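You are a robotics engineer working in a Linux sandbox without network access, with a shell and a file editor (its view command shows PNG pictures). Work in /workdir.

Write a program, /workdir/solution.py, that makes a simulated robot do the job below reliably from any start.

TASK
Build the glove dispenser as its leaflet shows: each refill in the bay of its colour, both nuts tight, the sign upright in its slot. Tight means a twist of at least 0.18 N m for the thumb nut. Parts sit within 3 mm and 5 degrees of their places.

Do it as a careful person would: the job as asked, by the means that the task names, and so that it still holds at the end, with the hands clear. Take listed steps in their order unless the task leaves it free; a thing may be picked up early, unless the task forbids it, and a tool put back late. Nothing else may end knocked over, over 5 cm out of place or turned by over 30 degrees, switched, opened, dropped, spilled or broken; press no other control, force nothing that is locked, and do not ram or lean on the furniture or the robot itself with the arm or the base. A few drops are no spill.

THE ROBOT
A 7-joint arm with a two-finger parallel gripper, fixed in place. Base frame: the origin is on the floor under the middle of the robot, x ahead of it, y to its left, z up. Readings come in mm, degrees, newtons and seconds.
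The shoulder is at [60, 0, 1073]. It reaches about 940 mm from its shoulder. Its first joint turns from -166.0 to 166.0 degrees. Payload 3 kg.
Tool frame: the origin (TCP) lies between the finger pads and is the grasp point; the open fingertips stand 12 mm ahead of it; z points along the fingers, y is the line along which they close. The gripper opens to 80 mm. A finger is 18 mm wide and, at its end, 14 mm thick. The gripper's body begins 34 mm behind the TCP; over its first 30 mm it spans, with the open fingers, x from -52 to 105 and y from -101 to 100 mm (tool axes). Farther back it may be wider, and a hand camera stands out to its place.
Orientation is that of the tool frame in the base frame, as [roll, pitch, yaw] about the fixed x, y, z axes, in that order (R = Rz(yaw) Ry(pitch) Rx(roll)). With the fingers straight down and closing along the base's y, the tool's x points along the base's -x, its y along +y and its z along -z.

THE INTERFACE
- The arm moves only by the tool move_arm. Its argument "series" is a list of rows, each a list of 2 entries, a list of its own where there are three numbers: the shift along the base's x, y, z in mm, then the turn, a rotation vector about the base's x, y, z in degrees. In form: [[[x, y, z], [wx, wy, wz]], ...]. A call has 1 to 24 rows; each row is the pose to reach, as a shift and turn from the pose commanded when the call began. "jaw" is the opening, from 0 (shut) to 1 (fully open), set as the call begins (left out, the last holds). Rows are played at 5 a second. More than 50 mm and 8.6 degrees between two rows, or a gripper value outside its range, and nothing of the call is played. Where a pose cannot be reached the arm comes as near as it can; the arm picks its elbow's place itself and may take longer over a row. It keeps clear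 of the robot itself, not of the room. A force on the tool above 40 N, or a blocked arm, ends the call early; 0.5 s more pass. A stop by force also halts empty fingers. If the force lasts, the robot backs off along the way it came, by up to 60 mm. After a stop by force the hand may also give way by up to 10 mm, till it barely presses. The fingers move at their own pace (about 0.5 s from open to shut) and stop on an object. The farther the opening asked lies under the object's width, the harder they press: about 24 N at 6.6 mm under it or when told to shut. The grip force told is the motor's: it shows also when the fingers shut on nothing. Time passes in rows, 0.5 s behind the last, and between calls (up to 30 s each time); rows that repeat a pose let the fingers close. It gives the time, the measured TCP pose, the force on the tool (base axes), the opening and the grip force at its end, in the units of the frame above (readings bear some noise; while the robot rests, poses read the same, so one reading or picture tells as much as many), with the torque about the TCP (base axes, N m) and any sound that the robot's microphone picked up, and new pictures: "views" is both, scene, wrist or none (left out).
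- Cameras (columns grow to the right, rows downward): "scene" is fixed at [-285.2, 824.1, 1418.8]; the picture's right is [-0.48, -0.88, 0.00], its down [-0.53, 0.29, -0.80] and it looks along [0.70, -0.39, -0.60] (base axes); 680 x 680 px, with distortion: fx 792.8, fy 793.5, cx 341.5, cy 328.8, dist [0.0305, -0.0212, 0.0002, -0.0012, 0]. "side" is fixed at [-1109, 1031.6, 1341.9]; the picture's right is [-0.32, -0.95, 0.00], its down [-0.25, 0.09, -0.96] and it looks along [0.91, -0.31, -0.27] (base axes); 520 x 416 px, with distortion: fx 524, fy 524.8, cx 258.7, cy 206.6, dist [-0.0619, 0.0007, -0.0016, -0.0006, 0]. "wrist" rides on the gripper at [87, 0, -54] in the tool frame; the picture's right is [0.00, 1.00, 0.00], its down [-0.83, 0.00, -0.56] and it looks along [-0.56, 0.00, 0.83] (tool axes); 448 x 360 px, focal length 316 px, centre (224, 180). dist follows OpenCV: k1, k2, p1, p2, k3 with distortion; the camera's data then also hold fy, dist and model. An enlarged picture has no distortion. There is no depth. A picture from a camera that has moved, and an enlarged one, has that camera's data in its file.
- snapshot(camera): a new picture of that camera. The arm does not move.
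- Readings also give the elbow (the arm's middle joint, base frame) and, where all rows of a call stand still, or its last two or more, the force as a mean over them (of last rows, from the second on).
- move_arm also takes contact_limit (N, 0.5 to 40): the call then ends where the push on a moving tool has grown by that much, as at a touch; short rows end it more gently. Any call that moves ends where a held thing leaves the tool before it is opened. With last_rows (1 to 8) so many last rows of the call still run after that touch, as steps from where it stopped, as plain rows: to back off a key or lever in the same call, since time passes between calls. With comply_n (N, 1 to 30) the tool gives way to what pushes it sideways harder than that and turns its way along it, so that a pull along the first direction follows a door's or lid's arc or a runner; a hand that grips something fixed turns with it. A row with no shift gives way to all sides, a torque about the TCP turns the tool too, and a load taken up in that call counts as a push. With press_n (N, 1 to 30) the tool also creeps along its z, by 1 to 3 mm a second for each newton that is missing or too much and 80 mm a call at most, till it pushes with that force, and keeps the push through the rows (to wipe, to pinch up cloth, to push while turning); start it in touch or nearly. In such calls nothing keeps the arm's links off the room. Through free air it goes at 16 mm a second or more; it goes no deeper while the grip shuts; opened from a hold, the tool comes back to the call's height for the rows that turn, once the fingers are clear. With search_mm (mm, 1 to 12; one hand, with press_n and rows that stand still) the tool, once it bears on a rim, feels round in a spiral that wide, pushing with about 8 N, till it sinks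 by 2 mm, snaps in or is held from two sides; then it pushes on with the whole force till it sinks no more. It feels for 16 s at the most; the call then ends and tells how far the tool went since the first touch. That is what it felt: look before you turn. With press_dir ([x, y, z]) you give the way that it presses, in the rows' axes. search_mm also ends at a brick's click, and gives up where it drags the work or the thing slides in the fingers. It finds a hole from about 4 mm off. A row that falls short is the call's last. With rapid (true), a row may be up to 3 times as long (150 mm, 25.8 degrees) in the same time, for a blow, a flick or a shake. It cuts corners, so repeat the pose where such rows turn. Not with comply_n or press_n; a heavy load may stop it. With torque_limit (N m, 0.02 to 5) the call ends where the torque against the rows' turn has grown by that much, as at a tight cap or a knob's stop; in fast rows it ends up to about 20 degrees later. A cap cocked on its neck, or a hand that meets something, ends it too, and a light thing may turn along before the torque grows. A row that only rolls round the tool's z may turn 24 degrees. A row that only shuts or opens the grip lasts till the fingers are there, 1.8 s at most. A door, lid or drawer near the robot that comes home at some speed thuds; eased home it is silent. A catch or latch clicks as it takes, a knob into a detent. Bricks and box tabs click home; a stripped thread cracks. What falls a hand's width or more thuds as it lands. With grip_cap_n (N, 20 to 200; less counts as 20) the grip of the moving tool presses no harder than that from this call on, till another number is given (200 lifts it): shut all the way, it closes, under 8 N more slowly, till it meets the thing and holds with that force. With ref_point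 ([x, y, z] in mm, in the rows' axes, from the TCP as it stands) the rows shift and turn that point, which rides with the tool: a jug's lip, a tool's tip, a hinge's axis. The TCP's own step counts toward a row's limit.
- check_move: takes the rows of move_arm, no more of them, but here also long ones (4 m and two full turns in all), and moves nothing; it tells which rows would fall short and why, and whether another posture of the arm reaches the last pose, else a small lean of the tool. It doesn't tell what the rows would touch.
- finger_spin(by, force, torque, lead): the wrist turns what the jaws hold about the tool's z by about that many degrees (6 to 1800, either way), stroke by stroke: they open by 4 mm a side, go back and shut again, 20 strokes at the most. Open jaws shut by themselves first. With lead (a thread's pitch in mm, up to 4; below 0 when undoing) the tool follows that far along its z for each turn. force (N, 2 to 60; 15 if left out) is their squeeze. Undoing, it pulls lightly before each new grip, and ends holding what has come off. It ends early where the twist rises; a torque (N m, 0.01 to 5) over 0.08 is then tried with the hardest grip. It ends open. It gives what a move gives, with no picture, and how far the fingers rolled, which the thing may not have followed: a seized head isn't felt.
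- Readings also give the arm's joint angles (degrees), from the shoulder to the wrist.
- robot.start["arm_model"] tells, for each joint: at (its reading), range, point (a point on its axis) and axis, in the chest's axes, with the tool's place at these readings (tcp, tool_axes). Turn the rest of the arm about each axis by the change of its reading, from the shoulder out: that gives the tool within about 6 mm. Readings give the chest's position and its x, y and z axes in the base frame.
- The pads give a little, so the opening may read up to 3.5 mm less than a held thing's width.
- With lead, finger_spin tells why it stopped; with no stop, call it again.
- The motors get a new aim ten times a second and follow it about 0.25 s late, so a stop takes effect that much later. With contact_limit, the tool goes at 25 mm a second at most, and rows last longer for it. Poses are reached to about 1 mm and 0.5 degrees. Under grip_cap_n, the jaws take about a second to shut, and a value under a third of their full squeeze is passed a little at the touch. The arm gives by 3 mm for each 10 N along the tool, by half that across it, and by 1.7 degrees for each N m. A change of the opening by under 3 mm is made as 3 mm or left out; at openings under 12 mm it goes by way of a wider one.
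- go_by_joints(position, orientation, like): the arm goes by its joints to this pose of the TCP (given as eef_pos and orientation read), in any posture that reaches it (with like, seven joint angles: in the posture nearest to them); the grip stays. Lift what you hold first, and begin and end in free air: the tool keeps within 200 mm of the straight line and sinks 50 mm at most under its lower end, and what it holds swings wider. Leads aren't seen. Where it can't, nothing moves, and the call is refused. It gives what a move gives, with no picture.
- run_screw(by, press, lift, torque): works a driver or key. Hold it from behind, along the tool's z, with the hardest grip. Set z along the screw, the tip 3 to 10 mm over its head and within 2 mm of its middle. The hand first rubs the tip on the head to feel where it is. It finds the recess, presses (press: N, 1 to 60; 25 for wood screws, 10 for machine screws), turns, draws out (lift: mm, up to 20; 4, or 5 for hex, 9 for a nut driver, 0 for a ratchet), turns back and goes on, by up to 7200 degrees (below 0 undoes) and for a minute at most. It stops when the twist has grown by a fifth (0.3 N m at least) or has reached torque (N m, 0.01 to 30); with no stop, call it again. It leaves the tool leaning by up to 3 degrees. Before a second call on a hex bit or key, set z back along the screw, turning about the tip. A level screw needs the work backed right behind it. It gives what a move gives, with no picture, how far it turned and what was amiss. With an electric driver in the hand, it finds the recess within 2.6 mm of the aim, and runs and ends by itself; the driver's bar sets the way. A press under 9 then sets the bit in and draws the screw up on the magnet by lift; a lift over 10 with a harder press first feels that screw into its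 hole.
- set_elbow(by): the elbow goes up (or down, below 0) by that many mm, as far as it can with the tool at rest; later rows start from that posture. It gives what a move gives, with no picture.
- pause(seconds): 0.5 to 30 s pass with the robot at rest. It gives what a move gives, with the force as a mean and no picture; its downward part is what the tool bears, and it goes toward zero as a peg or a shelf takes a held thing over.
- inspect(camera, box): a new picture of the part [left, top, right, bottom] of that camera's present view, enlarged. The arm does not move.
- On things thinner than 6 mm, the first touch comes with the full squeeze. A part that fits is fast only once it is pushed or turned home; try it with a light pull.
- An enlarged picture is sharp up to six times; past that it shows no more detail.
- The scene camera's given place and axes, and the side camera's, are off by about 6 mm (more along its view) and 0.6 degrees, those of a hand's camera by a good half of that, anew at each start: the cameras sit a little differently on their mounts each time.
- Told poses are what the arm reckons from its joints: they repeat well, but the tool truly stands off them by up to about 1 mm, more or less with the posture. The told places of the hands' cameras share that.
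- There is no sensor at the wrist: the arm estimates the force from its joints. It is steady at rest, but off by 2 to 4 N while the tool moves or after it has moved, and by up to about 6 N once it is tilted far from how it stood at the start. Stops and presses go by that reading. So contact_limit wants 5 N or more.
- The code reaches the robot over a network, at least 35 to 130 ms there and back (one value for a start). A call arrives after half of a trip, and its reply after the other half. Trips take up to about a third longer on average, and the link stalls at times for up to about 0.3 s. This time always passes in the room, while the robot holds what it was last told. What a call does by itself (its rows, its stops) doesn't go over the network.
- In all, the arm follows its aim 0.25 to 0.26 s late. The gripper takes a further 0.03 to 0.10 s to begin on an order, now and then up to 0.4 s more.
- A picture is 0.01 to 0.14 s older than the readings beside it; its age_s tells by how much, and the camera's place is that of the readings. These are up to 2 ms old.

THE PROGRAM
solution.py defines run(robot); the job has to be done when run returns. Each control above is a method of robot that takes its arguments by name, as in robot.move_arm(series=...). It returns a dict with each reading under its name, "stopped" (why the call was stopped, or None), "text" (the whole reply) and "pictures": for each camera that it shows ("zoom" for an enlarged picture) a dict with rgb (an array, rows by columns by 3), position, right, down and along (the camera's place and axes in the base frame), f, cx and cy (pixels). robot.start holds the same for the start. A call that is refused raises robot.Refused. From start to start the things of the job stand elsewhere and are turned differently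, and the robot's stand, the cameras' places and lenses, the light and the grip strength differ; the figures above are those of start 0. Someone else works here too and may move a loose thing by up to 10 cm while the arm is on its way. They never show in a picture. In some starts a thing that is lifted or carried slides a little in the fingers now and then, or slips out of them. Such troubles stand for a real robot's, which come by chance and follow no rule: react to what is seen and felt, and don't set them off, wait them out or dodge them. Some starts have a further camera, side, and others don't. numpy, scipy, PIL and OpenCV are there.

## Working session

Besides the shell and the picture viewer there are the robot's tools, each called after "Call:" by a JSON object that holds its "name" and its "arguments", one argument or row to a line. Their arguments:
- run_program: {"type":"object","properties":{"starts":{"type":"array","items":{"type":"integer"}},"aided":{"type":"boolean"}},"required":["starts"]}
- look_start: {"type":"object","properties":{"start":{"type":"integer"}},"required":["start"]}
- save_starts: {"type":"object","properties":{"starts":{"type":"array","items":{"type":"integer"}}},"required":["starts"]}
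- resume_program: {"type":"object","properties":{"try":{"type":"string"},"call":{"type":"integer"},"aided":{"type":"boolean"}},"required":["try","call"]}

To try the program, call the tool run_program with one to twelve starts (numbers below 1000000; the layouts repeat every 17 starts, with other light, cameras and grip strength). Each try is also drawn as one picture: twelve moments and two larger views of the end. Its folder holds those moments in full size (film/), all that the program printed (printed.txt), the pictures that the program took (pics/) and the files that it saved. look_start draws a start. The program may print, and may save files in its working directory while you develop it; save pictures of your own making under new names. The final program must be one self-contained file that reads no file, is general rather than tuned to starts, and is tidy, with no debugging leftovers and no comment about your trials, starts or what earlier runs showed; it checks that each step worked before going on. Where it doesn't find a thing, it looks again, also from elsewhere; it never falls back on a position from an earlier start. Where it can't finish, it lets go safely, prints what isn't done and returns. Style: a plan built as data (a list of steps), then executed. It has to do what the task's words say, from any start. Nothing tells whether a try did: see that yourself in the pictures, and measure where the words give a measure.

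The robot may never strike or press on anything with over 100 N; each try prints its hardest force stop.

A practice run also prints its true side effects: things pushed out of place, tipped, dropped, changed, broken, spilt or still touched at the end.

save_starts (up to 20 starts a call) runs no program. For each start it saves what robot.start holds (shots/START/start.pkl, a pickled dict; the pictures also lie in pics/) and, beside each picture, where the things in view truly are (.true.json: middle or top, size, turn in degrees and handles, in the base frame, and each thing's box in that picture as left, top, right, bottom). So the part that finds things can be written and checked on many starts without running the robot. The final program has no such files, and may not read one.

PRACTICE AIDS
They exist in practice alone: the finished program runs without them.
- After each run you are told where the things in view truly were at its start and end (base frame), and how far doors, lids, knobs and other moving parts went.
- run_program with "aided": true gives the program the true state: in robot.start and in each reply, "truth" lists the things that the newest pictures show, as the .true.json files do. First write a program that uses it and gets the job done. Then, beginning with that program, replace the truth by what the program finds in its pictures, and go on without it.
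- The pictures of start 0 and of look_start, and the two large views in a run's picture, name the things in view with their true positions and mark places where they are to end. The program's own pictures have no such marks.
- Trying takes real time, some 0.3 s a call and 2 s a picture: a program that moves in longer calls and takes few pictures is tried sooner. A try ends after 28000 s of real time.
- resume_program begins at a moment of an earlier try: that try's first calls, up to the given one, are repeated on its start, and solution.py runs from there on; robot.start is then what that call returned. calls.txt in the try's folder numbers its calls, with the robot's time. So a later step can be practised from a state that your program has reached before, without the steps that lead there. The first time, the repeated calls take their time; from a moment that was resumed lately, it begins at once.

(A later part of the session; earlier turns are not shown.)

```bash
cd /workdir && sed -n 1,330p dev/src/g_build.py
```

```text
# ---------------------------------------------------------------- handling the parts

TOUCH = 10      # the push, in N, that ends a part's way down
TWIST = 0.27    # the twist, in N m, that ends a nut's way down its thread
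IN_PAD_PLANE = np.array([1, 0, 1, 0, 1, 0])
PITCHES = (0, 7, 14, 20, 26, -8, -16)
CARRY = 153     # how far over the plate a part's foot is carried
HOVER = 12      # how far over its entry a part is lined up
UNFIT = 10      # the cost of a pose that the hand cannot take


@dataclass
class Grasp:
    tool: np.ndarray = None     # the tool's pose that takes the part
    grip: np.ndarray = None     # the part's pose in the tool's frame
    gap: float = None           # the opening on the way in
    seat: np.ndarray = None     # the part's place on the base, either way round
    cost: float = UNFIT


class Builder:
    """Takes parts, brings them to their seats and checks the outcome."""

    def __init__(self, robot):
        self.arm = Arm(robot)
        self.bench = Bench(self.arm, robot.start)
        self.seat = None        # the place on the base of the part in hand
        self.blocked = []       # the tool's poses that it could not come down to

    # taking

    def risk(self, tool, gap, obstacles):
        """Zero where the hand has room and reach to spare, UNFIT or more where it does not fit."""
        room = clearance(placed(body_boxes(), tool), obstacles)
        finger_room = clearance(placed(finger_boxes(gap), tool), obstacles)
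        return (self.arm.strain(tool) + 4 * max(0, 1 - room / 14) ** 2 + max(0, 1 - finger_room / 5)
                + UNFIT * (room < 2 or finger_room < 0.5))

    def seat_risk(self, kind, seat, grip, obstacles):
        viewing = self.viewing_pose(kind, seat, grip, kind.entry + HOVER)
        return (self.risk(self.bench.base @ seat @ inverse(grip), kind.width + 6, obstacles)
                + min(3, self.arm.strain(viewing) / 2))

    def setbacks(self, tool):
        """How often the fingers have met something on their way to about this pose."""
        return sum(apart(tool, other)[0] < 10 and abs(tool[:3, 1] @ other[:3, 1]) > 0.8 for other in self.blocked)

    def plan_grasp(self, part, seat):
        """The grasp that suits both the part's present place and its seat.

        The bar may be taken from one side with wide open fingers, but not so that one ends up behind the tray's rim.
        """
        kind, obstacles = part.kind, self.bench.boxes(without=part)
        inward = unit(difference(part.pose, self.bench.sign.home)[:3])
        spins = [turn(Z, angle) for angle in range(0, 360, 10 if kind.round else 180)]
        sides = (0, 6, -6, 12, -12, 18, -18) if kind is BAR else (0,)
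        holds = [(0.4 * rank + abs(pitch) / 14,
                  hand_pose((0, offset, kind.shape.half[2] - kind.depth + abs(pitch) / 6), 90, pitch))
                 for rank, offset in enumerate(kind.offsets) for pitch in ((0,) if kind.round else PITCHES)]
        ways = sorted(((3 / extra + abs(side) / 8, side, kind.width + extra + 2 * abs(side))
                       for side in sides for extra in (8, 12, 18)), key=first)
        best = Grasp()
        for awkward, hold in sorted(holds, key=first):
            cost, place = min(((awkward + self.seat_risk(kind, seat @ spin, inverse(hold), obstacles), seat @ spin)
                               for spin in spins), key=first)
            for (more, side, gap), spin in itertools.product(ways, spins):
                lying = part.stance @ spin
                if cost + more < best.cost and side * np.sign(lying[:3, 0] @ inward) >= -6:
                    tool = lying @ shift(side) @ hold
                    roll = abs(wrap(heading_of(tool) - heading_of(self.arm.pose)))
                    total = cost + more + self.risk(tool, gap, obstacles) + 1.5 * self.setbacks(tool) + roll / 450
                    if total < best.cost:
                        best = Grasp(tool, inverse(hold), gap, place, total)
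        return best

    def surround(self, part, seat):
        """Set the open fingers round a part, with looks at it on the way. Gives the grasp."""
        arm, bench, kind = self.arm, self.bench, part.kind
        above = None
        for _ in range(4):
            grasp = self.plan_grasp(part, seat)
            if grasp.tool is None:
                raise Trouble(f"no room to take the {kind.name}")
            if above is not None and np.all(np.array(apart(raised(grasp.tool, 60), above)) < (15, 11)):
                break
            above = raised(grasp.tool, 60)
            bench.travel(above)
            bench.see_loose(part)
        clear = kind.depth + FINGER_TIP + 8
        arm.move(raised(grasp.tool, clear), jaw=grasp.gap / OPENING, contact_limit=BUMP)
        hold = inverse(part.stance) @ grasp.tool
        bench.see_loose(part)
        grasp.tool = part.stance @ hold
        self.come_down(grasp.tool, clear, kind)
        return grasp

    def come_down(self, tool, distance, kind):
        """Lower the open fingers round a part, from a distance over the tool's pose."""
        start = backed_off(tool, distance)
        up = difference(tool, start)[:3] / distance
        self.arm.settle(start, start[:3, 3])
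        if self.arm.slide(difference(self.arm.pose, tool)[:3] @ up, 5, up, contact_limit=7):
            self.blocked.append(tool)
            raise Trouble(f"the fingers met something on their way round the {kind.name}")

    def take(self, part, grasp):
        """Shut the fingers that stand round a part, and lift it."""
        arm = self.arm
        arm.set_jaws(0)
        if not self.holds(part.kind, grasp.grip):
            self.blocked.append(grasp.tool)
            raise Trouble(f"the fingers missed the {part.kind.name}")
        part.grip = from_twist(to_twist(inverse(arm.pose) @ grasp.tool) * IN_PAD_PLANE) @ grasp.grip
        part.last, self.seat = arm.pose @ part.grip, grasp.seat
        if stop := arm.slide(25, 6):
            raise Trouble(stop)

    def holds(self, kind, grip):
        width = kind.across(grip)
        return max(width - 4, width / 2) < self.arm.gap < width + 1.5

    # standing a fallen part up

    def turning_costs(self, part, poses, holds):
        """What each hold costs with the part at each of the poses. The wrist had better not lean over the far side."""
        bench, kind, costs = self.bench, part.kind, []
        for pose in poses:
            own, outward = [(pose, kind.shape.half)], carry(turn(Z, self.arm.azimuth(pose[:3, 3])), X)
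            floor = shift(*pose[:2, 3], min(lowest(own), bench.table + TRAY_FLOOR) - 10), np.array([400, 400, 10])
            obstacles = bench.boxes(without=part) + own + [floor]
            for awkward, hold in itertools.chain(*holds):
                tool = pose @ hold
                risk = self.risk(tool, kind.opening(inverse(hold)), obstacles) if tool[2, 2] < -0.4 else UNFIT
                lean = 3 * (1 + tool[2, 2]) ** 2 + 8 * min(0, tool[:3, 2] @ outward) ** 2
                costs.append(risk + awkward + lean + 3 * self.setbacks(tool) if risk < UNFIT else np.inf)
        return np.reshape(costs, (len(poses), len(holds), len(holds[0])))

    def plan_turn(self, part):
        """A grasp of a fallen part and where to set it down: upright, or else on end or on its side for a next turn."""
        bench, kind, half = self.bench, part.kind, part.kind.shape.half
        homes = [level(other.home) @ turn(Z, angle) for other in bench.parts for angle in (0, 180)
                 if abs(other.kind.shape.half[1] - half[1]) < 5]
        holds = [[(abs(along) / 150 + (8 - depth) / 16,
                   turn(Y, roll) @ hand_pose((0, along, half[0 if roll % 180 else 2] - depth), heading, pitch))
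                  for along in min(half[1] - 9, 50) * np.array([0, 0.5, -0.5, 1, -1]) for depth in (8, 1, -3)]
                 for roll in (0, 90, 180, 270) for heading in (90, -90) for pitch in range(-60, 61, 15)]
        stages = [kind.flips] + [[turn(axis, 90), turn(axis, -90)] for axis in (X, Y) if half[0] < half[2]]
        rests, onward = [], np.zeros((0, len(holds), len(holds[0])))
        for ways in stages:
            poses = [kind.resting(home @ way, bench.table + TRAY_FLOOR) for home in homes for way in ways]
            poses = [pose for pose in poses if clearance([(pose, half)], bench.boxes(without=part)) > 6]
            costs = self.turning_costs(part, poses, holds)
            if ways is not stages[0]:
                costs += (costs + onward.min(0, initial=np.inf)).min((1, 2), keepdims=True) + UNFIT
            rests, onward = rests + poses, np.concatenate([onward, costs])
        totals = self.turning_costs(part, [part.pose], holds) + onward
        for cost, goal, way in sorted((costs.min(), *index) for index in np.ndindex(totals.shape[:2])
                                      for costs in [totals[index]] if costs.min() < np.inf)[:60]:
            hold, rest = holds[way][totals[goal, way].argmin()][1], rests[goal]
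            tools = [part.pose @ hold, rest @ hold]
            over = [at_height(tool, bench.table + 260) for tool in tools]
            if self.arm.reaches([over[0], tools[0], *over, tools[1]]):
                return Grasp(tools[0], inverse(hold), kind.opening(inverse(hold)), cost=cost), rest
        raise Trouble(f"no way to stand the {kind.name} up")

    def stand_up(self, part):
        """Take a fallen part, turn it and set it down at a cleared place."""
        grasp, rest = self.plan_turn(part)
        self.bench.travel(backed_off(grasp.tool, 55))
        self.bench.see_loose(part)
        grasp.tool = part.pose @ inverse(grasp.grip)
        self.arm.move(backed_off(grasp.tool, 45), jaw=grasp.gap / OPENING, contact_limit=BUMP)
        self.come_down(grasp.tool, 45, part.kind)
        self.take(part, grasp)
        self.set_down(rest)

    def topple(self, part):
        """Push the bar over that stands on its edge, to the side where there is room for it and for the hand."""
        arm, bench, half = self.arm, self.bench, part.kind.shape.half
        obstacles, pushes = bench.boxes(without=part), []
        inward = unit(difference(part.pose, bench.sign.home)[:3])
        for side, heading, along in itertools.product((0, 180), range(0, 360, 90), (0, 40, -40)):
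            frame = shift(*part.pose[:3, 3]) @ turn(Z, bearing(part.pose[:3, 2]) + side)
            tools = [frame @ hand_pose((x, along, half[0] + FINGER_TIP - 8), heading) for x in (-30, 6)]
            room = clearance([(frame @ shift(half[0] + half[2], 0, half[2] - half[0]), half)], obstacles)
            cost = sum(self.risk(tool, 0, obstacles) for tool in tools) + 3 * self.setbacks(tools[0])
            pushes.append((cost - min(room, 10) / 2 - frame[:3, 0] @ inward + abs(along) / 40, *tools))
        cost, start, end = min(pushes, key=first)
        if cost > UNFIT / 2:
            raise Trouble(f"no room to lay the {part.kind.name} flat")
        bench.travel(raised(start, 40))
        arm.set_jaws(0)
        self.come_down(start, 40, part.kind)
        arm.move(end, step=4, contact_limit=BUMP)
        arm.slide(30, 8)

    def tidy(self):
        """Find the loose parts, and stand up those that have fallen over."""
        for _ in range(5):
            self.bench.survey()
            fallen = [part for part in self.bench.parts if part.fallen]
            if not fallen:
                return
            part = max(fallen, key=lambda part: part.pose[2, 3])
            (self.topple if part.kind is BAR and abs(part.pose[2, 0]) > 0.9 else self.stand_up)(part)
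            self.get_clear()
            part.forget()
        raise Trouble("the parts do not stay upright")

    # bringing to the seat

    def see_load(self, pictures):
        """Bring the held part's pose in the fingers up to date. The sign shows edge-on, which hides how low it hangs."""
        bench, part, tool = self.bench, self.bench.held, self.arm.pose
        sinks = (0,) if part.kind is SIGN else (0, 6, -6)
        slack = (2, 1.5, 2, 0.5, 1.5, 0.01) if part.kind.round else (4, 1.5, max(sinks) / 2 + 0.05, 0.35, 4, 0.25)
        slips = sorted(itertools.product((0, 7, -7), sinks, (0, 6, -6, 12, -12)), key=np.linalg.norm)
        guesses = [tool @ shift(x, 0, z) @ turn(Y, pitch) @ part.grip for x, z, pitch in slips]
        fit = best_fit(pictures, part.kind.shape, guesses, slack, boxes_of(bench.base_shape, bench.base), 0.8,
                       (*RADII, 0.4), tool[:3, :3])
        if fit.support < 0.55 or not self.holds(part.kind, part.grip):
            raise BadGrip(f"the {part.kind.name} does not sit in the fingers as it should")
        part.grip, part.pose = inverse(tool) @ fit.pose, fit.pose

    def over_seat(self, height):
        """The tool's pose that holds the part at a height over its seat."""
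        return self.bench.base @ raised(self.seat, height) @ inverse(self.bench.held.grip)

    def off_seat(self):
        """The held part's shift and turn from its seat, in the seat's axes."""
        return to_twist(inverse(self.bench.base @ self.seat) @ self.arm.pose @ self.bench.held.grip)

    def entry_point(self, kind, seat, grip):
        """Where the part's end on the camera's side first meets the base."""
        return carry(self.bench.base @ raised(seat, kind.entry), kind.corner(grip))

    def viewing_pose(self, kind, seat, grip, height):
        """Over the seat, but held back or aside so that the camera sees the entry past the part."""
        base, entry = self.bench.base, self.entry_point(kind, seat, grip)
        tool = base @ raised(seat, height) @ inverse(grip)
        aside = shift(y=26 * np.sign((base[:3, 3] - entry) @ tool[:3, 1]) * {BAR: 1, SIGN: -1}.get(kind, 0))
        camera = tool @ self.bench.lens
        sight, forward = camera[:3, :3] @ [0, -0.46, 1], unit(tool[:3, 0] * [1, 1, 0])
        back = (camera[:3, 3] + sight * (entry[2] - camera[2, 3]) / sight[2] - entry) @ forward
        return shift(*(-np.clip(back, 0, {BAR: 0, NUT: 60}.get(kind, 25)) * forward)) @ tool @ aside

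    def sight(self, height, go):
        """Go to a height over the seat and look at the held part and the base. Gives the close-up of the entry."""
        arm, bench, part = self.arm, self.bench, self.bench.held
        kind, over = part.kind, self.over_seat(height)
        aside = difference(over, self.viewing_pose(kind, self.seat, part.grip, height))[:3]
        options = [shift(*(aside * share)) @ over for share in (1, 0.8, 0.6, 0.4, 0.2)]
        go(next((pose for pose in options if arm.strain(pose) < UNFIT), over))
        whole, entry, corner = bench.snap(), self.entry_point(kind, self.seat, part.grip), kind.corner(part.grip)
        if kind.round or kind is BAR:
            close, own = bench.zoom(whole, [entry], 45), bench.zoom(whole, [carry(part.pose, corner - kind.foot)], 70)
        else:
            close = own = bench.zoom(whole, [entry, carry(part.pose, corner)], 50)
        self.see_load([whole, own])
        bench.refit_base([whole, close])
        if self.risk(self.over_seat(4), kind.width, bench.boxes(without=part)) >= UNFIT:
            raise BadGrip(f"the hand cannot bring the {kind.name} home with this grip")
        return close

    def gauge(self):
        """Feel how low the sign hangs, by a light touch on the wall of its slot."""
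        arm, sign = self.arm, self.bench.held
        self.hover(self.over_seat(SLOT_TOP + 9) @ shift(y=4), SIGN.foot)
        if not arm.slide(-17, 1, contact_limit=6):
            raise Trouble("the sign misses the wall of its slot")
        sign.grip = shift(z=self.off_seat()[2] - SLOT_TOP + 1) @ sign.grip
        arm.slide(HOVER, 3)

    def line_up(self):
        """Bring the held part near its entry, by looks from two heights."""
        kind = self.bench.held.kind
        self.sight(CARRY - carry(self.seat, kind.foot)[2], self.bench.travel)
        if kind is SIGN:
            self.gauge()
        self.bench.refine_base(self.sight(kind.entry + HOVER, self.arm.move))

    def hover(self, goal, point):
        """Come down to a pose just over the entry, with the given point of the held part true to its place."""
        arm = self.arm
        arm.move(raised(goal, 5), step=15, swing=3)
        arm.slide(goal[2, 3] - arm.pose[2, 3], 4)
        arm.settle(goal, carry(goal @ self.bench.held.grip, point))

    def lower(self, push):
        """Lower the held part until it bears, slowly near its seat."""
        for end, step in ((6, 4), (-3, 1.5)):
            height = self.off_seat()[2]
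            if height > end + 2 and self.arm.slide(end - height, step, contact_limit=push):
                return

    def set_in(self):
        """Lower the held part squarely."""
        kind = self.bench.held.kind
        self.hover(self.over_seat(kind.entry + 4), kind.foot)
        if not self.arm.slide(-9, 2, contact_limit=TOUCH):
            self.lower(TOUCH)

    def tip_in(self):
        """Wiggle one corner of the held part between the walls, push it to their end, and bring the other end down."""
        part = self.bench.held
        corner, entry = part.kind.corner(part.grip), part.kind.entry
        end = np.sign(corner[1])

        def tipped(across, along, height, tilt=3.0):
            pose = shift(across, end * along, height) @ shift(*corner) @ turn(X, -end * tilt) @ shift(*-corner)
            return self.bench.base @ self.seat @ pose @ inverse(part.grip)

        start = tipped(0, -2.5, entry + 2)
        wiggle = [tipped(2 * np.sin(k * np.pi / 4), -2.5, entry + 2 - k / 4) for k in range(1, 25)]
        finish = [tipped(0, along, entry - 4) for along in (-1.5, -0.5, 0.5, 1.5, 2, 2)]
        finish += [tipped(0, 2, height) for height in np.linspace(entry - 5, 3, 6)]
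        finish += [tipped(0, 2 * share, 3, 3 * share) for share in (0.8, 0.6, 0.4, 0.2, 0)]
        self.hover(start, corner)
        for origin, poses in ((start, wiggle), (wiggle[-1], finish)):
            if self.arm.play([difference(origin, pose) for pose in poses], contact_limit=1.2 * TOUCH):
                return
        self.lower(TOUCH)

    def feel_round(self):
        self.arm.play([np.zeros(6)] * 5, press_n=10, search_mm=3, press_dir=[0, 0, -1])

    def straighten(self, height):
        """Set the held part true about the point where it has entered: a cheek's stud, or the middle of its foot."""
        arm, part = self.arm, self.bench.held
        pivot = part.kind.foot + Z * min(part.kind.entry - height, 2 * part.kind.shape.half[2]) / 2
```

```bash
cd /workdir && sed -n 331,570p dev/src/g_build.py; cat dev/src/h_plan.py
```

```text
        pivot = carry(part.grip, pivot + Y * STUD_Y * self.seat[1, 1] * (part.kind is CHEEK))
        goal = self.over_seat(height + 2)
        goal = shift(*(carry(arm.pose, pivot) - carry(goal, pivot))[:2]) @ goal
        arm.move(goal, step=3, swing=1)
        arm.settle(goal, carry(goal, pivot))

    def insert(self):
        """Bring the held part into its seat. Where it catches on a stud, feel round; where it jams, set it true."""
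        arm, bench, part = self.arm, self.bench, self.bench.held
        kind, jam = part.kind, np.inf
        if kind is SIGN or part.caught and not kind.drilled:
            self.tip_in()
        else:
            self.set_in()
        for _ in range(6):
            arm.rest()
            if kind.drilled and abs(self.off_seat()[2]) < 1.6 and self.holds(kind, part.grip):
                return
            whole = bench.snap()
            self.see_load([whole, bench.zoom(whole, [arm.pose[:3, 3]], 70)] if kind.round else [whole])
            off = self.off_seat()
            aside, height, tilt = np.linalg.norm(off[:2]), off[2], abs(off[3]) * (not kind.round)
            highest = height + kind.mark * np.radians(tilt)
            if height > -3.5 and highest < (4.5 if kind.drilled else kind.entry - 5) and aside < 7:
                return
            entered = highest < kind.entry - 3
            if not kind.drilled or highest < 4.5 or tilt > 8 or not entered and (aside > 2.5 or tilt > 2):
                break
            if entered and height < jam - 2:
                jam = height
                self.straighten(height)
                self.lower(1.5 * TOUCH)
            else:
                self.feel_round()
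        part.caught = True
        raise Trouble(f"the {kind.name} does not go into its place")

    def open_round(self, kind, width):
        """Open in two steps, so that the fingers neither swing out against a neighbour nor flick the sign over."""
        arm = self.arm
        if kind is SIGN:
            arm.set_jaws(width + 3.5)
            arm.note(arm.ask("pause", seconds=1.5))
        else:
            arm.set_jaws(arm.gap - 1)
        arm.set_jaws(width + kind.leeway)

    def let_go(self):
        arm, part = self.arm, self.bench.held
        if arm.force[2] > 5:
            arm.slide(0.3 * (arm.force[2] - 3), 1)
        width = part.kind.across(part.grip)
        part.pose, part.grip = arm.pose @ part.grip, None
        self.open_round(part.kind, width)

    def set_down(self, pose):
        """Set the held part down at a pose away from its seat."""
        arm, part = self.arm, self.bench.held
        tool = pose @ inverse(part.grip)
        self.bench.travel(raised(tool, 25))
        arm.settle(raised(tool, 25), carry(pose, part.kind.foot) + Z * 25)
        arm.slide(-35, 2, contact_limit=TOUCH)
        if part.kind is SIGN and arm.pose[2, 3] > tool[2, 3] + 5:
            self.feel_round()
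        self.let_go()

    def is_over(self, pose, seat):
        return np.linalg.norm(difference(pose, self.bench.base @ seat)[:2]) < 30

    def fell_home(self, part, seat):
        """Whether a part that was lost over its seat sits in it."""
        with contextlib.suppress(BaseMoved):
            return self.is_over(part.last, seat) and self.bench.check_seat(part, seat)
        return False

    def fit(self, place):
        """Bring a part to the named place, and make sure that it sits there."""
        bench = self.bench
        kind, seat = places(bench.colours)[place]
        if not bench.held:
            loose = [part for part in bench.parts if part.kind is kind and part.seat is None]
            if any(part.pose is None and self.fell_home(part, seat) for part in loose):
                return
            self.tidy()
            part = min(loose, key=lambda part: self.plan_grasp(part, seat).cost - UNFIT * self.is_over(part.pose, seat))
            self.take(part, self.surround(part, seat))
        part = bench.held
        self.line_up()
        self.insert()
        self.let_go()
        if kind is NUT:
            bench.book(part, self.seat)
            return
        part.forget()
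        self.arm.slide(40, 8)
        if not bench.check_seat(part, self.seat):
            raise Trouble(f"the {kind.name} does not sit in its place")

    def steady(self, place):
        """The slot lets the sign lean. If it does, stand it upright between the nearly shut fingers."""
        arm, bench = self.arm, self.bench
        sign, seat = bench.sign, places(bench.colours)[place][1]
        for _ in range(4):
            if sign.seat is None:
                self.fit(place)
            if tilt_of(sign.seat) < 1.7:
                return
            sign.pose = bench.base @ level(sign.seat @ shift(*SIGN.foot)) @ shift(*-SIGN.foot)
            tool = self.plan_grasp(sign, seat).tool
            if tool is None:
                raise Trouble("no room to reach the sign")
            bench.travel(raised(tool, 40))
            self.come_down(tool, 40, SIGN)
            self.open_round(SIGN, SIGN.width)
            arm.slide(40, 8)
            if not bench.check_seat(sign, seat):
                raise Trouble("the sign does not sit in its place")
        raise Trouble("the sign does not stay upright")

    # the nuts

    def follow_nut(self, nut, home):
        """Keep the open fingers level with a nut on its stud. Gives the nut's height over its home."""
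        arm, bench = self.arm, self.bench
        bench.see_loose(nut)
        point = carry(nut.pose, -NUT.foot - Z * NUT.depth)
        if np.linalg.norm((point - arm.pose[:3, 3])[:2]) < 3.5:
            point[:2] = arm.pose[:2, 3]
        tool = hand_pose(point, heading_of(arm.pose))
        arm.move(tool, step=5)
        arm.settle(tool, point)
        height = (inverse(bench.base @ home) @ nut.pose)[2, 3]
        nut.seat = raised(home, height)
        return height

    def run_down(self, nut, distance):
        """Turn a nut on in strokes of half a turn, so far down its thread or until its twist rises."""
        arm, start = self.arm, self.arm.pose[2, 3]
        stroke = [np.r_[-Z * LEAD / 2, -Z * 180] * row / 22 for row in (*range(1, 23), 22)]
        for _ in range(int(np.ceil(2 * distance / LEAD))):
            arm.unwind()
            arm.set_jaws(0)
            stop = arm.play(stroke, torque_limit=TWIST)
            arm.set_jaws(NUT.width + NUT.leeway)
            if stop:
                break
        nut.pose = raised(nut.pose, arm.pose[2, 3] - start)

    def stands_fast(self):
        """Turn a nut on with the hardest grip. Once it stands fast, its facets ripple through the pads."""
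        arm = self.arm
        arm.set_jaws(0)
        gaps = []
        for angle in (55, 7, 7, 7, 7, 7, 7, 7):
            arm.move(spun(arm.pose, angle))
            gaps.append(arm.gap)
        arm.set_jaws(NUT.width + NUT.leeway)
        return np.diff(gaps).max() > 0.15 and np.diff(gaps).min() < -0.15

    def tighten(self, place):
        """Spin the nut at the named place down its stud until it takes the full twist."""
        arm, bench = self.arm, self.bench
        home = raised(places(bench.colours)[place][1], -THREAD)
        nut = next(part for part in bench.parts if part.seat is not None and apart(part.seat, home)[0] < 12)
        if apart(arm.pose, nut.pose)[0] > 20:
            self.surround(nut, nut.seat)
        arm.set_jaws(NUT.width + NUT.leeway)
        for _ in range(10):
            arm.unwind()
            height = self.follow_nut(nut, home)
            if height < 2 and self.stands_fast():
                break
            self.run_down(nut, np.clip(height + 1, 0.5, 4))
        else:
            raise Trouble("the thumb nut does not come tight")
        arm.slide(40, 8)
        if not bench.check_seat(nut, home):
            raise Trouble("the thumb nut does not sit in its place")

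    # the other steps

    def find(self, thing):
        {"base": self.bench.find_base, "parts": self.bench.survey}[thing]()

    def calibrate(self, _):
        self.bench.calibrate()

    def check(self, _):
        self.bench.check_all()

    def withdraw(self, _):
        self.bench.travel(self.bench.park)

    def get_clear(self):
        """Take stock of what the fingers hold, and rise over everything."""
        arm, bench, part = self.arm, self.bench, self.bench.held
        arm.rest()
        if part and not self.holds(part.kind, part.grip):
            part.pose, part.grip = arm.pose @ part.grip, None
        if not bench.held and arm.reply["finger_force"] > 5:
            arm.set_jaws(arm.gap + 12)
        arm.slide(max(5, bench.safe_height(arm.pose) - arm.pose[2, 3]), 8)

    def put_back(self):
        """Set the held part down where it was taken from."""
        self.set_down(self.bench.held.last)
        self.get_clear()

    def recover(self, trouble):
        """Make ready for another attempt at a step."""
        arm, bench = self.arm, self.bench
        self.get_clear()
        if bench.held and (isinstance(trouble, BadGrip) or self.seat is None):
            self.put_back()
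        if not bench.held:
            for part in bench.parts:
                if part.seat is None:
                    part.forget()
        if bench.base is not None and isinstance(trouble, BaseMoved):
            bench.follow_base()

    def give_up(self):
        """Put down what is held and get the hand out of the way."""
        for _ in range(ATTEMPTS):
            with contextlib.suppress(Trouble):
                self.get_clear()
                if self.bench.held:
                    self.put_back()
                return


# ---------------------------------------------------------------- the plan

ATTEMPTS = 8


@dataclass(frozen=True)
class Step:
    action: str     # a method of Builder
    thing: str

    def __str__(self):
        return f"{self.action} the {self.thing}"


PLAN = [
    Step("find", "base"),
    Step("calibrate", "hand camera"),
    Step("find", "parts"),
    Step("fit", "left cheek"),
    Step("fit", "right cheek"),
    Step("fit", "blue refill"),
    Step("fit", "green refill"),
    Step("fit", "orange refill"),
    Step("fit", "keeper bar"),
    Step("fit", "left thumb nut"),
    Step("tighten", "left thumb nut"),
    Step("fit", "right thumb nut"),
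    Step("tighten", "right thumb nut"),
    Step("fit", "sign"),
    Step("steady", "sign"),
    Step("check", "dispenser"),
    Step("withdraw", "hand"),
]


def carry_out(builder, step):
    """Attempt a step until it works. Gives the last trouble if it never does, or else None."""
    trouble = None
    for _ in range(ATTEMPTS):
        try:
            if trouble:
                builder.recover(trouble)
            getattr(builder, step.action)(step.thing)
            return None
        except Trouble as new:
            trouble = new
    return trouble


def run(robot):
    builder = Builder(robot)
    for number, step in enumerate(PLAN):
        if trouble := carry_out(builder, step):
            builder.give_up()
            print(f"Could not {step}: {trouble}.")
            print("Not done:", "; ".join(map(str, PLAN[number:])))
            return
    print("The dispenser is built.")
```

```bash
cd /workdir && cat dev/hist.py dev/dbg.py dev/ov.sh dev/mkresume.py; ls runs/037_start89 runs/037_start87
```

```text
import sys,glob,json,re,pickle; sys.path.insert(0,'/workdir/dev')
import sol
from sol import *
np.set_printoptions(precision=2,suppress=True,linewidth=200)
class Run:
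    def __init__(s,name):
        s.dir=f'/workdir/runs/{name}'; s.states=pickle.load(open(s.dir+'/states.pkl','rb'))
        calls=[int(l.split()[0]) for l in open(s.dir+'/calls.txt') if 'snapshot' in l or 'inspect' in l]
        files=sorted((f for f in glob.glob(s.dir+'/pics/*.png') if '/000_' not in f),key=lambda f:int(f.split('/')[-1].split('_')[0]))
        s.files=dict(zip(calls,files)); s.log=open(s.dir+'/printed.txt').read().splitlines()
        s.info={}; cur=''; phase=''; true={}
        for l in s.log:
            if l.startswith('> fit '): cur=l[6:]
            if l.startswith('> '): phase=l[2:].split()[0]
            m=re.match(r'\s+TRUE (.*?) \[(.*?)\] (\S+) (\S+)',l)
            if m: true[m[1]]=(np.array(m[2].split(','),float),float(m[3]),float(m[4]))
            m=re.match(r' FIT(\d+) ',l)
            if m: s.info[int(m[1])]=dict(cur=cur,phase=phase,true=dict(true),line=l)
    def data(s,n):
        f=s.files[n]; d=json.load(open(f[:-3]+'json')); d['rgb']=cv2.imread(f)[...,::-1].copy(); return d
    def pics(s,k):
        out=[]
        for n,cam,fing in s.states[k]['pics']:
            p=Picture(s.data(n),fingers=fing); p.camera=cam; out.append(p)
        return out
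    def builder(s,k):
        st=s.states[k]; start=pickle.load(open('/workdir/shots/0/start.pkl','rb'))
        b=Builder(type('R',(),dict(start=start))()); be=b.bench
        b.arm.pose=st['tool']; b.arm.gap=st['gap']; be.mount=st['mount']; be.base=st['base']; be.colours=st['colours']; be.base_shape=base_shape(be.colours); b.seat=st['seat']
        free=list(be.parts)
        for (n,pose,last,grip,seat),h in zip(st['parts'],st.get('homes',[None]*9)):
            p=next(p for p in free if p.kind.name==n); free.remove(p); p.pose,p.last,p.grip,p.seat,p.home=pose,last,grip,seat,(pose if h is None else h)
        return b
def overlay(pic, shape, pose, boxes, k=1.4):
    im = cv2.resize((255 * (np.clip(pic.image[..., ::-1], 0, 255) / 255.) ** .7).astype(np.uint8), None, fx=k, fy=k, interpolation=cv2.INTER_CUBIC)
    m = Matches(pic, shape, pose, boxes, 0.6)
    if m.count:
        for u, ok in zip(pic.project(carry(pose, m.local))[0], m.near * m.firmness):
            cv2.circle(im, tuple((((u + .5) * k - .5) * 8).astype(int).tolist()), 7, (0, 255, 0) if ok > .5 else (0, 0, 255), -1, cv2.LINE_AA, 3)
    return im
import sys, pickle, traceback, time as _time
np.set_printoptions(precision=2, suppress=True, linewidth=220)
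LOG = []; STATES = {}; CUR = {}
class Spy:
    def __init__(self, robot):
        self._r = robot; self.start = robot.start; self.Refused = robot.Refused; self.n = 0; self.truth = {}; CUR["spy"] = self
    def __getattr__(self, name):
        def call(**kw):
            r = getattr(self._r, name)(**kw); self.n += 1
            if name == "check_move": print(f"  #{self.n} CHECK {len(kw['series'])}", r["text"].split("truth")[0][:130].replace("\n", " "))
            if r.get("truth"): CUR["truth"] = r["truth"]
            for t in r.get("truth") or []:
                if not all(k in t for k in ("centre", "yaw", "tilt")): continue
                old = self.truth.setdefault(t["name"], [])
                if not any(np.linalg.norm(np.subtract(t["centre"], o["centre"])) < 1.9 and abs(wrap(t["yaw"] - o["yaw"])) < 1.9 and abs(t["tilt"] - o["tilt"]) < 1.9 for o in old):
                    old.append(t); print("   TRUE", t["name"], t["centre"], t["yaw"], t["tilt"])
            if "eef_pos" in r and name not in ("snapshot", "inspect"):
                o = {k: (round(float(v), 2) if isinstance(v, float) else v) for k, v in kw.items() if k != "series"}
                s = kw.get("series")
                print(f"  #{self.n} t{r['time_s']:.0f} {name[:6]} {len(s) if s else ''} {s[-1] if s else ''} {o or ''} -> {r['eef_pos']} F{r['contact_force']} g{r['finger_gap']}/{r['finger_force']} q{[round(q) for q in r['joint angles']]} {r['stopped'] or ''}")
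                if r["stopped"] or name not in ("move_arm", "pause") or "sound" in r["text"] or "hear" in r["text"]: print("     TEXT", " | ".join(l for l in r["text"].splitlines() if not l.startswith(("time_s", "eef_pos", "orient", "contact_f", "finger_g", "finger_f", "joint", "elbow", "chest", "truth"))))
            return r
        return call
_fit_shape = fit_shape
def overlay(pic, shape, pose, boxes):
    k = 1.4
    im = cv2.resize((255 * (np.clip(pic.image[..., ::-1], 0, 255) / 255.) ** .7).astype(np.uint8), None, fx=k, fy=k, interpolation=cv2.INTER_CUBIC)
    m = Matches(pic, shape, pose, boxes, 0.6)
    if m.count:
        for u, ok in zip(pic.project(carry(pose, m.local))[0], m.near * m.firmness):
            cv2.circle(im, tuple((((u + .5) * k - .5) * 8).astype(int).tolist()), 7, (0, 255, 0) if ok > .5 else (0, 0, 255), -1, cv2.LINE_AA, 3)
    return im
def fit_shape(pictures, shape, guess, slack, boxes=(), *a, **kw):
    f = _fit_shape(pictures, shape, guess, slack, boxes, *a, **kw); CUR["fits"] = CUR.get("fits", 0) + 1
    who = sys._getframe(1).f_code.co_name
    if who in ("refine_base",): show(f, who, 1, pictures, shape, guess, boxes)
    return f
def show(f, who, tries, pictures, shape, guess, boxes):
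    n = len(LOG); LOG.append(0)
    print(f" FIT{n} {who} x{tries} sup {f.support:.2f} col {f.colour:.2f} seen {f.seen:.2f} moved {to_twist(inverse(guess) @ f.pose)} at {f.pose[:3, 3]} yaw {bearing(f.pose[:3, 0]):.2f} pics {[getattr(p, 'n', None) for p in pictures]}")
    if who != "spot_fallen" or f.support > 0.55: cv2.imwrite(f"fit{n:03d}.jpg", np.hstack([overlay(p, shape, f.pose, boxes) for p in pictures]))
    be = CUR["builder"].bench
    STATES[n] = dict(who=who, pics=[(getattr(p, "n", None), p.camera, p.fingers) for p in pictures], tool=be.arm.pose, gap=be.arm.gap, mount=be.mount, base=be.base, colours=be.colours, seat=CUR["builder"].seat,
                     parts=[(p.kind.name, p.pose, p.last, p.grip, p.seat) for p in be.parts], homes=[p.home for p in be.parts], guess=guess, result=f.pose, truth=CUR.get('truth'))
_best_fit = best_fit
def best_fit(pictures, shape, guesses, slack, boxes, *a, **kw):
    CUR["fits"] = 0
    f = _best_fit(pictures, shape, guesses, slack, boxes, *a, **kw)
    who = sys._getframe(1).f_code.co_name
    if who == "spot_part": return f
    show(f, "spot_fallen" if who == "<listcomp>" else who, CUR["fits"] - 1, pictures, shape, guesses[0], boxes)
    return f
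_picture = Bench.picture
def _numbered(self, data):
    p = _picture(self, data); p.n = CUR["spy"].n; return p
Bench.picture = _numbered
_init = Builder.__init__
def _binit(self, robot):
    _init(self, robot); CUR["builder"] = self
Builder.__init__ = _binit
def _trace(cls, name):
    fn = getattr(cls, name)
    def w(self, *a, **k):
        if name not in ("plan_grasp", "off_seat", "spot_base", "pose_at_seat"): print(f"> {name}", *[x if isinstance(x, str) else x.name if isinstance(x, Kind) else x.kind.name for x in a if isinstance(x, (Kind, Part, str))])
        try:
            r = fn(self, *a, **k)
        except Trouble as e:
            if not hasattr(e, "told"): print(f"! {name}: {type(e).__name__} {e}"); e.told = 1
            raise
        if name == "plan_grasp": print(f" GRASP {a[0].kind.name} cost {r.cost:.2f}", "" if r.tool is None else f"gap {r.gap} grip {to_twist(inverse(r.grip))[:3]} pitch {np.degrees(np.arccos(min(1,-r.tool[2,2]))):.0f} posture {np.array(self.arm.posture(r.tool))} {np.array(self.arm.posture(self.bench.base @ r.seat @ inverse(r.grip)))}")
        if name == "spot_fallen": print(" FALLEN", None if a[0].pose is None else (a[0].pose[:3, 3], a[0].pose[2, :3]))
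        if name == "plan_turn": print(f" TURN cost {r[0].cost:.2f} gap {r[0].gap} at {inverse(r[0].grip)[:3, 3]} tool z {r[0].tool[:3, 2]} x {r[0].tool[:3, 0]} then z {(r[1] @ inverse(r[0].grip))[:3, 2]} rest {r[1][:3, 3]} up {r[1][2, :3]}")
        if name == "off_seat": print(" OFF", r)
        if name == "spot_base": print(" SPOT", r and (round(r.support, 2), round(r.seen, 2), r.pose[:3, 3], round(bearing(r.pose[:3, 0]), 2)))
        if name == "pose_at_seat": print(" SEAT", a[0].kind.name, None if r is None else to_twist(inverse(self.base @ a[1]) @ r))
        if name in ("follow_nut", "stands_fast"): print(" HEIGHT", name, r)
        if name == "confirm": print(" CONFIRM", None if a[0].pose is None else a[0].pose[:3, 3])
        if name == "calibrate" and cls is Bench: print(" MOUNT", to_twist(self.mount), "BASE", self.base[:3, 3], bearing(self.base[:3, 0]))
        if name == "survey": print(" PARTS", [(p.kind.name, None if p.pose is None else np.round(p.pose[:3, 3], 1).tolist()) for p in self.parts if p.seat is None])
        return r
    setattr(cls, name, w)
for _n in "spot_fallen find_base follow_base calibrate confirm spot_base pose_at_seat check_seat check_all survey".split(): _trace(Bench, _n)
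for _n in "plan_turn stand_up topple set_down plan_grasp surround take line_up tip_in feel_round straighten insert off_seat let_go put_back steady gauge fit follow_nut run_down stands_fast tighten withdraw recover give_up".split(): _trace(Builder, _n)
_run = run
def run(robot):
    print("wall", _time.strftime("%H:%M:%S"))
    try:
        _run(Spy(robot))
    except Exception:
        print(traceback.format_exc()[-700:])
    pickle.dump(STATES, open("states.pkl", "wb"))
    print("cpu", _time.process_time(), "wall", _time.strftime("%H:%M:%S")); print(("\u200b" * 1) + " " * 2600)
#!/bin/bash
for d in /workdir/runs/$1_start*; do echo "== $(basename $d): $(grep -v '^\s*$' $d/printed.txt | sed 's/  */ /g' | grep -E '^!|^> (feel|straighten|put_back|give|follow_base|INJECT|stand_up)|Could|built|Error|CONFIRM None|FALLEN None|passed its limit.*$' | grep -v TEXT | sed 's/^ #\([0-9]*\) .*passed its limit.*/STOP#\1/; s/Trouble //; s/; the commanded.*//' | cut -c1-90 | uniq -c | sed 's/^ *1 //; s/^ *//' | head -${2:-14} | tr '\n' '|')"; done
"""mkresume.py run fit_index step_index start_pkl -> /tmp/res.py (append after dbg)"""
import sys,pickle,base64,zlib,numpy as np
name,k,step,spk=sys.argv[1],int(sys.argv[2]),int(sys.argv[3]),sys.argv[4]
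st=pickle.load(open(f'/workdir/runs/{name}/states.pkl','rb'))[k]
start=pickle.load(open(spk,'rb')); w=dict(start['pictures']['wrist']); w['rgb']=np.zeros((360,448,3),np.uint8)
start={k:v for k,v in start.items() if k not in('pictures','truth')}; start['pictures']={'wrist':w}
keep={k:st[k] for k in('mount','base','colours','parts','homes')}
blob=base64.b64encode(zlib.compress(pickle.dumps((start,keep)))).decode()
open('/tmp/res.py','w').write(f'''
import base64, zlib
START0, ST = pickle.loads(zlib.decompress(base64.b64decode("{blob}")))
del PLAN[:{step}]
_init2 = Builder.__init__
def _resumed(self, robot):
    now = robot.start; robot.start = START0
    _init2(self, robot); self.arm.note(now); be = self.bench
    be.mount, be.base, be.colours = ST["mount"], ST["base"], ST["colours"]; be.base_shape = base_shape(be.colours)
    free = list(be.parts)
    for (n, pose, last, grip, seat), h in zip(ST["parts"], ST["homes"]):
        p = next(p for p in free if p.kind.name == n); free.remove(p); p.pose, p.last, p.seat, p.home = pose, last, seat, h
        if seat is None: p.forget()
Builder.__init__ = _resumed
''')
runs/037_start87:
calls.txt
film
film.png
fit000.jpg
fit001.jpg
fit002.jpg
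fit003.jpg
fit004.jpg
fit005.jpg
fit006.jpg
fit007.jpg
fit008.jpg
fit009.jpg
fit011.jpg
fit012.jpg
fit014.jpg
fit015.jpg
fit016.jpg
fit018.jpg
fit022.jpg
fit023.jpg
fit024.jpg
fit025.jpg
fit026.jpg
fit027.jpg
fit028.jpg
fit029.jpg
fit030.jpg
fit031.jpg
fit032.jpg
fit033.jpg
fit034.jpg
fit035.jpg
fit036.jpg
fit040.jpg
fit041.jpg
fit042.jpg
fit043.jpg
fit044.jpg
fit045.jpg
fit047.jpg
fit048.jpg
fit049.jpg
fit050.jpg
fit053.jpg
fit054.jpg
fit055.jpg
fit056.jpg
fit057.jpg
pics
printed.txt
solution.py
states.pkl

runs/037_start89:
calls.txt
film
film.png
fit000.jpg
fit001.jpg
fit002.jpg
fit003.jpg
fit004.jpg
fit005.jpg
fit006.jpg
fit007.jpg
fit008.jpg
fit009.jpg
fit010.jpg
fit011.jpg
fit012.jpg
fit013.jpg
fit014.jpg
fit015.jpg
fit016.jpg
fit017.jpg
fit018.jpg
fit019.jpg
fit020.jpg
fit021.jpg
fit022.jpg
fit023.jpg
fit024.jpg
fit025.jpg
fit026.jpg
fit027.jpg
fit028.jpg
fit029.jpg
fit030.jpg
fit031.jpg
fit032.jpg
fit033.jpg
fit034.jpg
fit035.jpg
fit036.jpg
fit037.jpg
fit038.jpg
fit039.jpg
fit040.jpg
fit041.jpg
fit042.jpg
fit043.jpg
fit044.jpg
fit045.jpg
fit046.jpg
fit047.jpg
fit048.jpg
fit049.jpg
fit050.jpg
fit051.jpg
fit052.jpg
fit053.jpg
fit054.jpg
fit055.jpg
fit056.jpg
fit057.jpg
fit058.jpg
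fit059.jpg
fit060.jpg
fit061.jpg
fit062.jpg
fit063.jpg
fit064.jpg
fit065.jpg
fit066.jpg
fit067.jpg
fit068.jpg
fit069.jpg
fit070.jpg
fit071.jpg
fit072.jpg
fit073.jpg
fit074.jpg
fit075.jpg
fit076.jpg
fit077.jpg
fit084.jpg
fit085.jpg
fit090.jpg
fit091.jpg
fit096.jpg
fit097.jpg
fit102.jpg
fit103.jpg
pics
printed.txt
solution.py
states.pkl
```

```bash
cd /workdir && grep -n -i -E "trouble|no room|STEP|STATE" runs/037_start89/printed.txt | cut -c1-200 | tail -40; tail -30 runs/037_start89/printed.txt | cut -c1-250
```

```text
633:! surround: Trouble the thumb nut is not where it was
700:! surround: Trouble no room to take the thumb nut
723:! surround: Trouble no room to take the thumb nut
779:! surround: Trouble no room to take the thumb nut
835:! surround: Trouble no room to take the thumb nut
857:! surround: Trouble no room to take the thumb nut
931:! surround: Trouble no room to take the thumb nut
997:! surround: Trouble no room to take the thumb nut
1001:Could not fit the right thumb nut: no room to take the thumb nut.
  #801 t1172 move_a 10 [[-272.8, 188.6, -24.8], [10.9, -4.7, 28.2]] {'jaw': 1.0} -> [184.6, 692.0, 1034.8] F[1.0, 0.0, -0.2] g80.1/0.0 q[76, 32, 5, 79, -2, 72, 1] 
  #802 t1173 pause   {'seconds': 0.5} -> [185.0, 691.6, 1034.7] F[1.0, -0.5, -0.2] g80.1/0.0 q[76, 32, 5, 79, -2, 72, 1] 
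  #803 t1174 pause   {'seconds': 0.5} -> [185.0, 691.6, 1034.6] F[1.0, -0.5, -0.3] g80.1/0.0 q[76, 32, 5, 79, -2, 72, 1] 
  #805 t1178 move_a 18 [[518.6, -410.8, 0.8], [0.2, -0.3, -56.4]] {'jaw': 1.0} -> [703.7, 280.7, 1036.2] F[1.2, 0.2, -0.2] g80.1/0.0 q[37, 32, -18, 79, 10, 72, -5] 
  #806 t1179 pause   {'seconds': 0.5} -> [703.7, 280.8, 1035.9] F[1.1, 0.1, -0.2] g80.1/0.1 q[37, 32, -18, 80, 10, 72, -5] 
  #807 t1180 pause   {'seconds': 0.5} -> [703.7, 280.8, 1036.0] F[1.2, 0.1, -0.1] g80.1/0.0 q[37, 32, -18, 80, 10, 72, -5] 
  #809 t1183 move_a 10 [[-208.3, 270.1, -0.6], [-0.3, 0.1, 28.2]] {'jaw': 1.0} -> [495.1, 551.3, 1035.2] F[1.5, -0.2, -0.7] g80.1/0.1 q[57, 31, -7, 79, 4, 72, -2] 
  #810 t1184 pause   {'seconds': 0.5} -> [495.3, 551.2, 1035.4] F[1.4, -0.3, -0.7] g80.1/0.1 q[57, 31, -7, 79, 4, 72, -2] 
  #812 t1187 move_a 10 [[-347.9, -67.9, 24.2], [-10.8, 5.1, 28.2]] {'jaw': 1.0} -> [146.6, 482.9, 1059.5] F[2.1, 0.5, -2.0] g80.1/0.1 q[71, -1, 9, 119, 0, 76, 0] 
  #813 t1188 pause   {'seconds': 0.5} -> [147.1, 483.1, 1059.4] F[2.1, 0.4, -2.0] g80.1/0.0 q[71, -1, 9, 119, 0, 76, 0] 
  #814 t1189 pause   {'seconds': 0.5} -> [147.1, 483.1, 1059.4] F[2.1, 0.5, -1.9] g80.1/0.0 q[71, -1, 9, 119, 0, 76, 0] 
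  #816 t1193 move_a 13 [[363.1, -286.9, 0.2], [-0.1, -0.2, -56.1]] {'jaw': 1.0} -> [510.3, 195.8, 1060.0] F[1.8, 1.5, 0.1] g80.1/0.0 q[45, -1, -21, 119, 0, 76, 0] 
  #817 t1194 pause   {'seconds': 0.5} -> [510.1, 196.0, 1059.8] F[1.8, 1.5, -0.1] g80.1/0.0 q[45, -1, -21, 119, -1, 76, 0] 
  #818 t1195 pause   {'seconds': 0.5} -> [510.1, 196.0, 1059.8] F[1.7, 1.5, -0.1] g80.1/0.1 q[45, -1, -21, 119, -1, 76, 0] 
> confirm thumb nut
  #820 t1197 move_a 8 [[93.8, 18.2, -28.7], [1.5, -1.1, 47.8]] {'jaw': 1.0} -> [604.5, 213.9, 1030.8] F[2.3, 1.2, -0.9] g80.1/0.0 q[44, 14, -22, 106, -4, 69, -48] 
  #821 t1198 pause   {'seconds': 0.5} -> [604.3, 213.8, 1030.8] F[2.3, 1.3, -1.0] g80.1/0.0 q[44, 14, -22, 106, -4, 69, -47] 
 CONFIRM [627.5  288.4  731.53]
 PARTS [('sign', [717.8, 299.9, 791.9]), ('thumb nut', [627.5, 288.4, 731.5])]
 GRASP thumb nut cost 10.00 
> surround thumb nut
 GRASP thumb nut cost 10.00 
! surround: Trouble no room to take the thumb nut
> give_up
  #823 t1200 pause   {'seconds': 0.5} -> [604.3, 213.8, 1030.8] F[2.3, 1.3, -0.9] g80.1/0.0 q[44, 14, -22, 106, -4, 69, -47] 
  #824 t1200 move_a 1 [[0.0, 0.0, 5.0], [0.0, 0.0, 0.0]]  -> [604.2, 213.6, 1036.2] F[1.6, 1.9, -1.1] g80.1/0.1 q[44, 14, -22, 106, -4, 69, -47] 
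Could not fit the right thumb nut: no room to take the thumb nut.
Not done: fit the right thumb nut; tighten the right thumb nut; fit the sign; steady the sign; check the dispenser; withdraw the hand
cpu 111.696087066 wall 18:11:19
​                                                                                                                                                                                                                                                         
```

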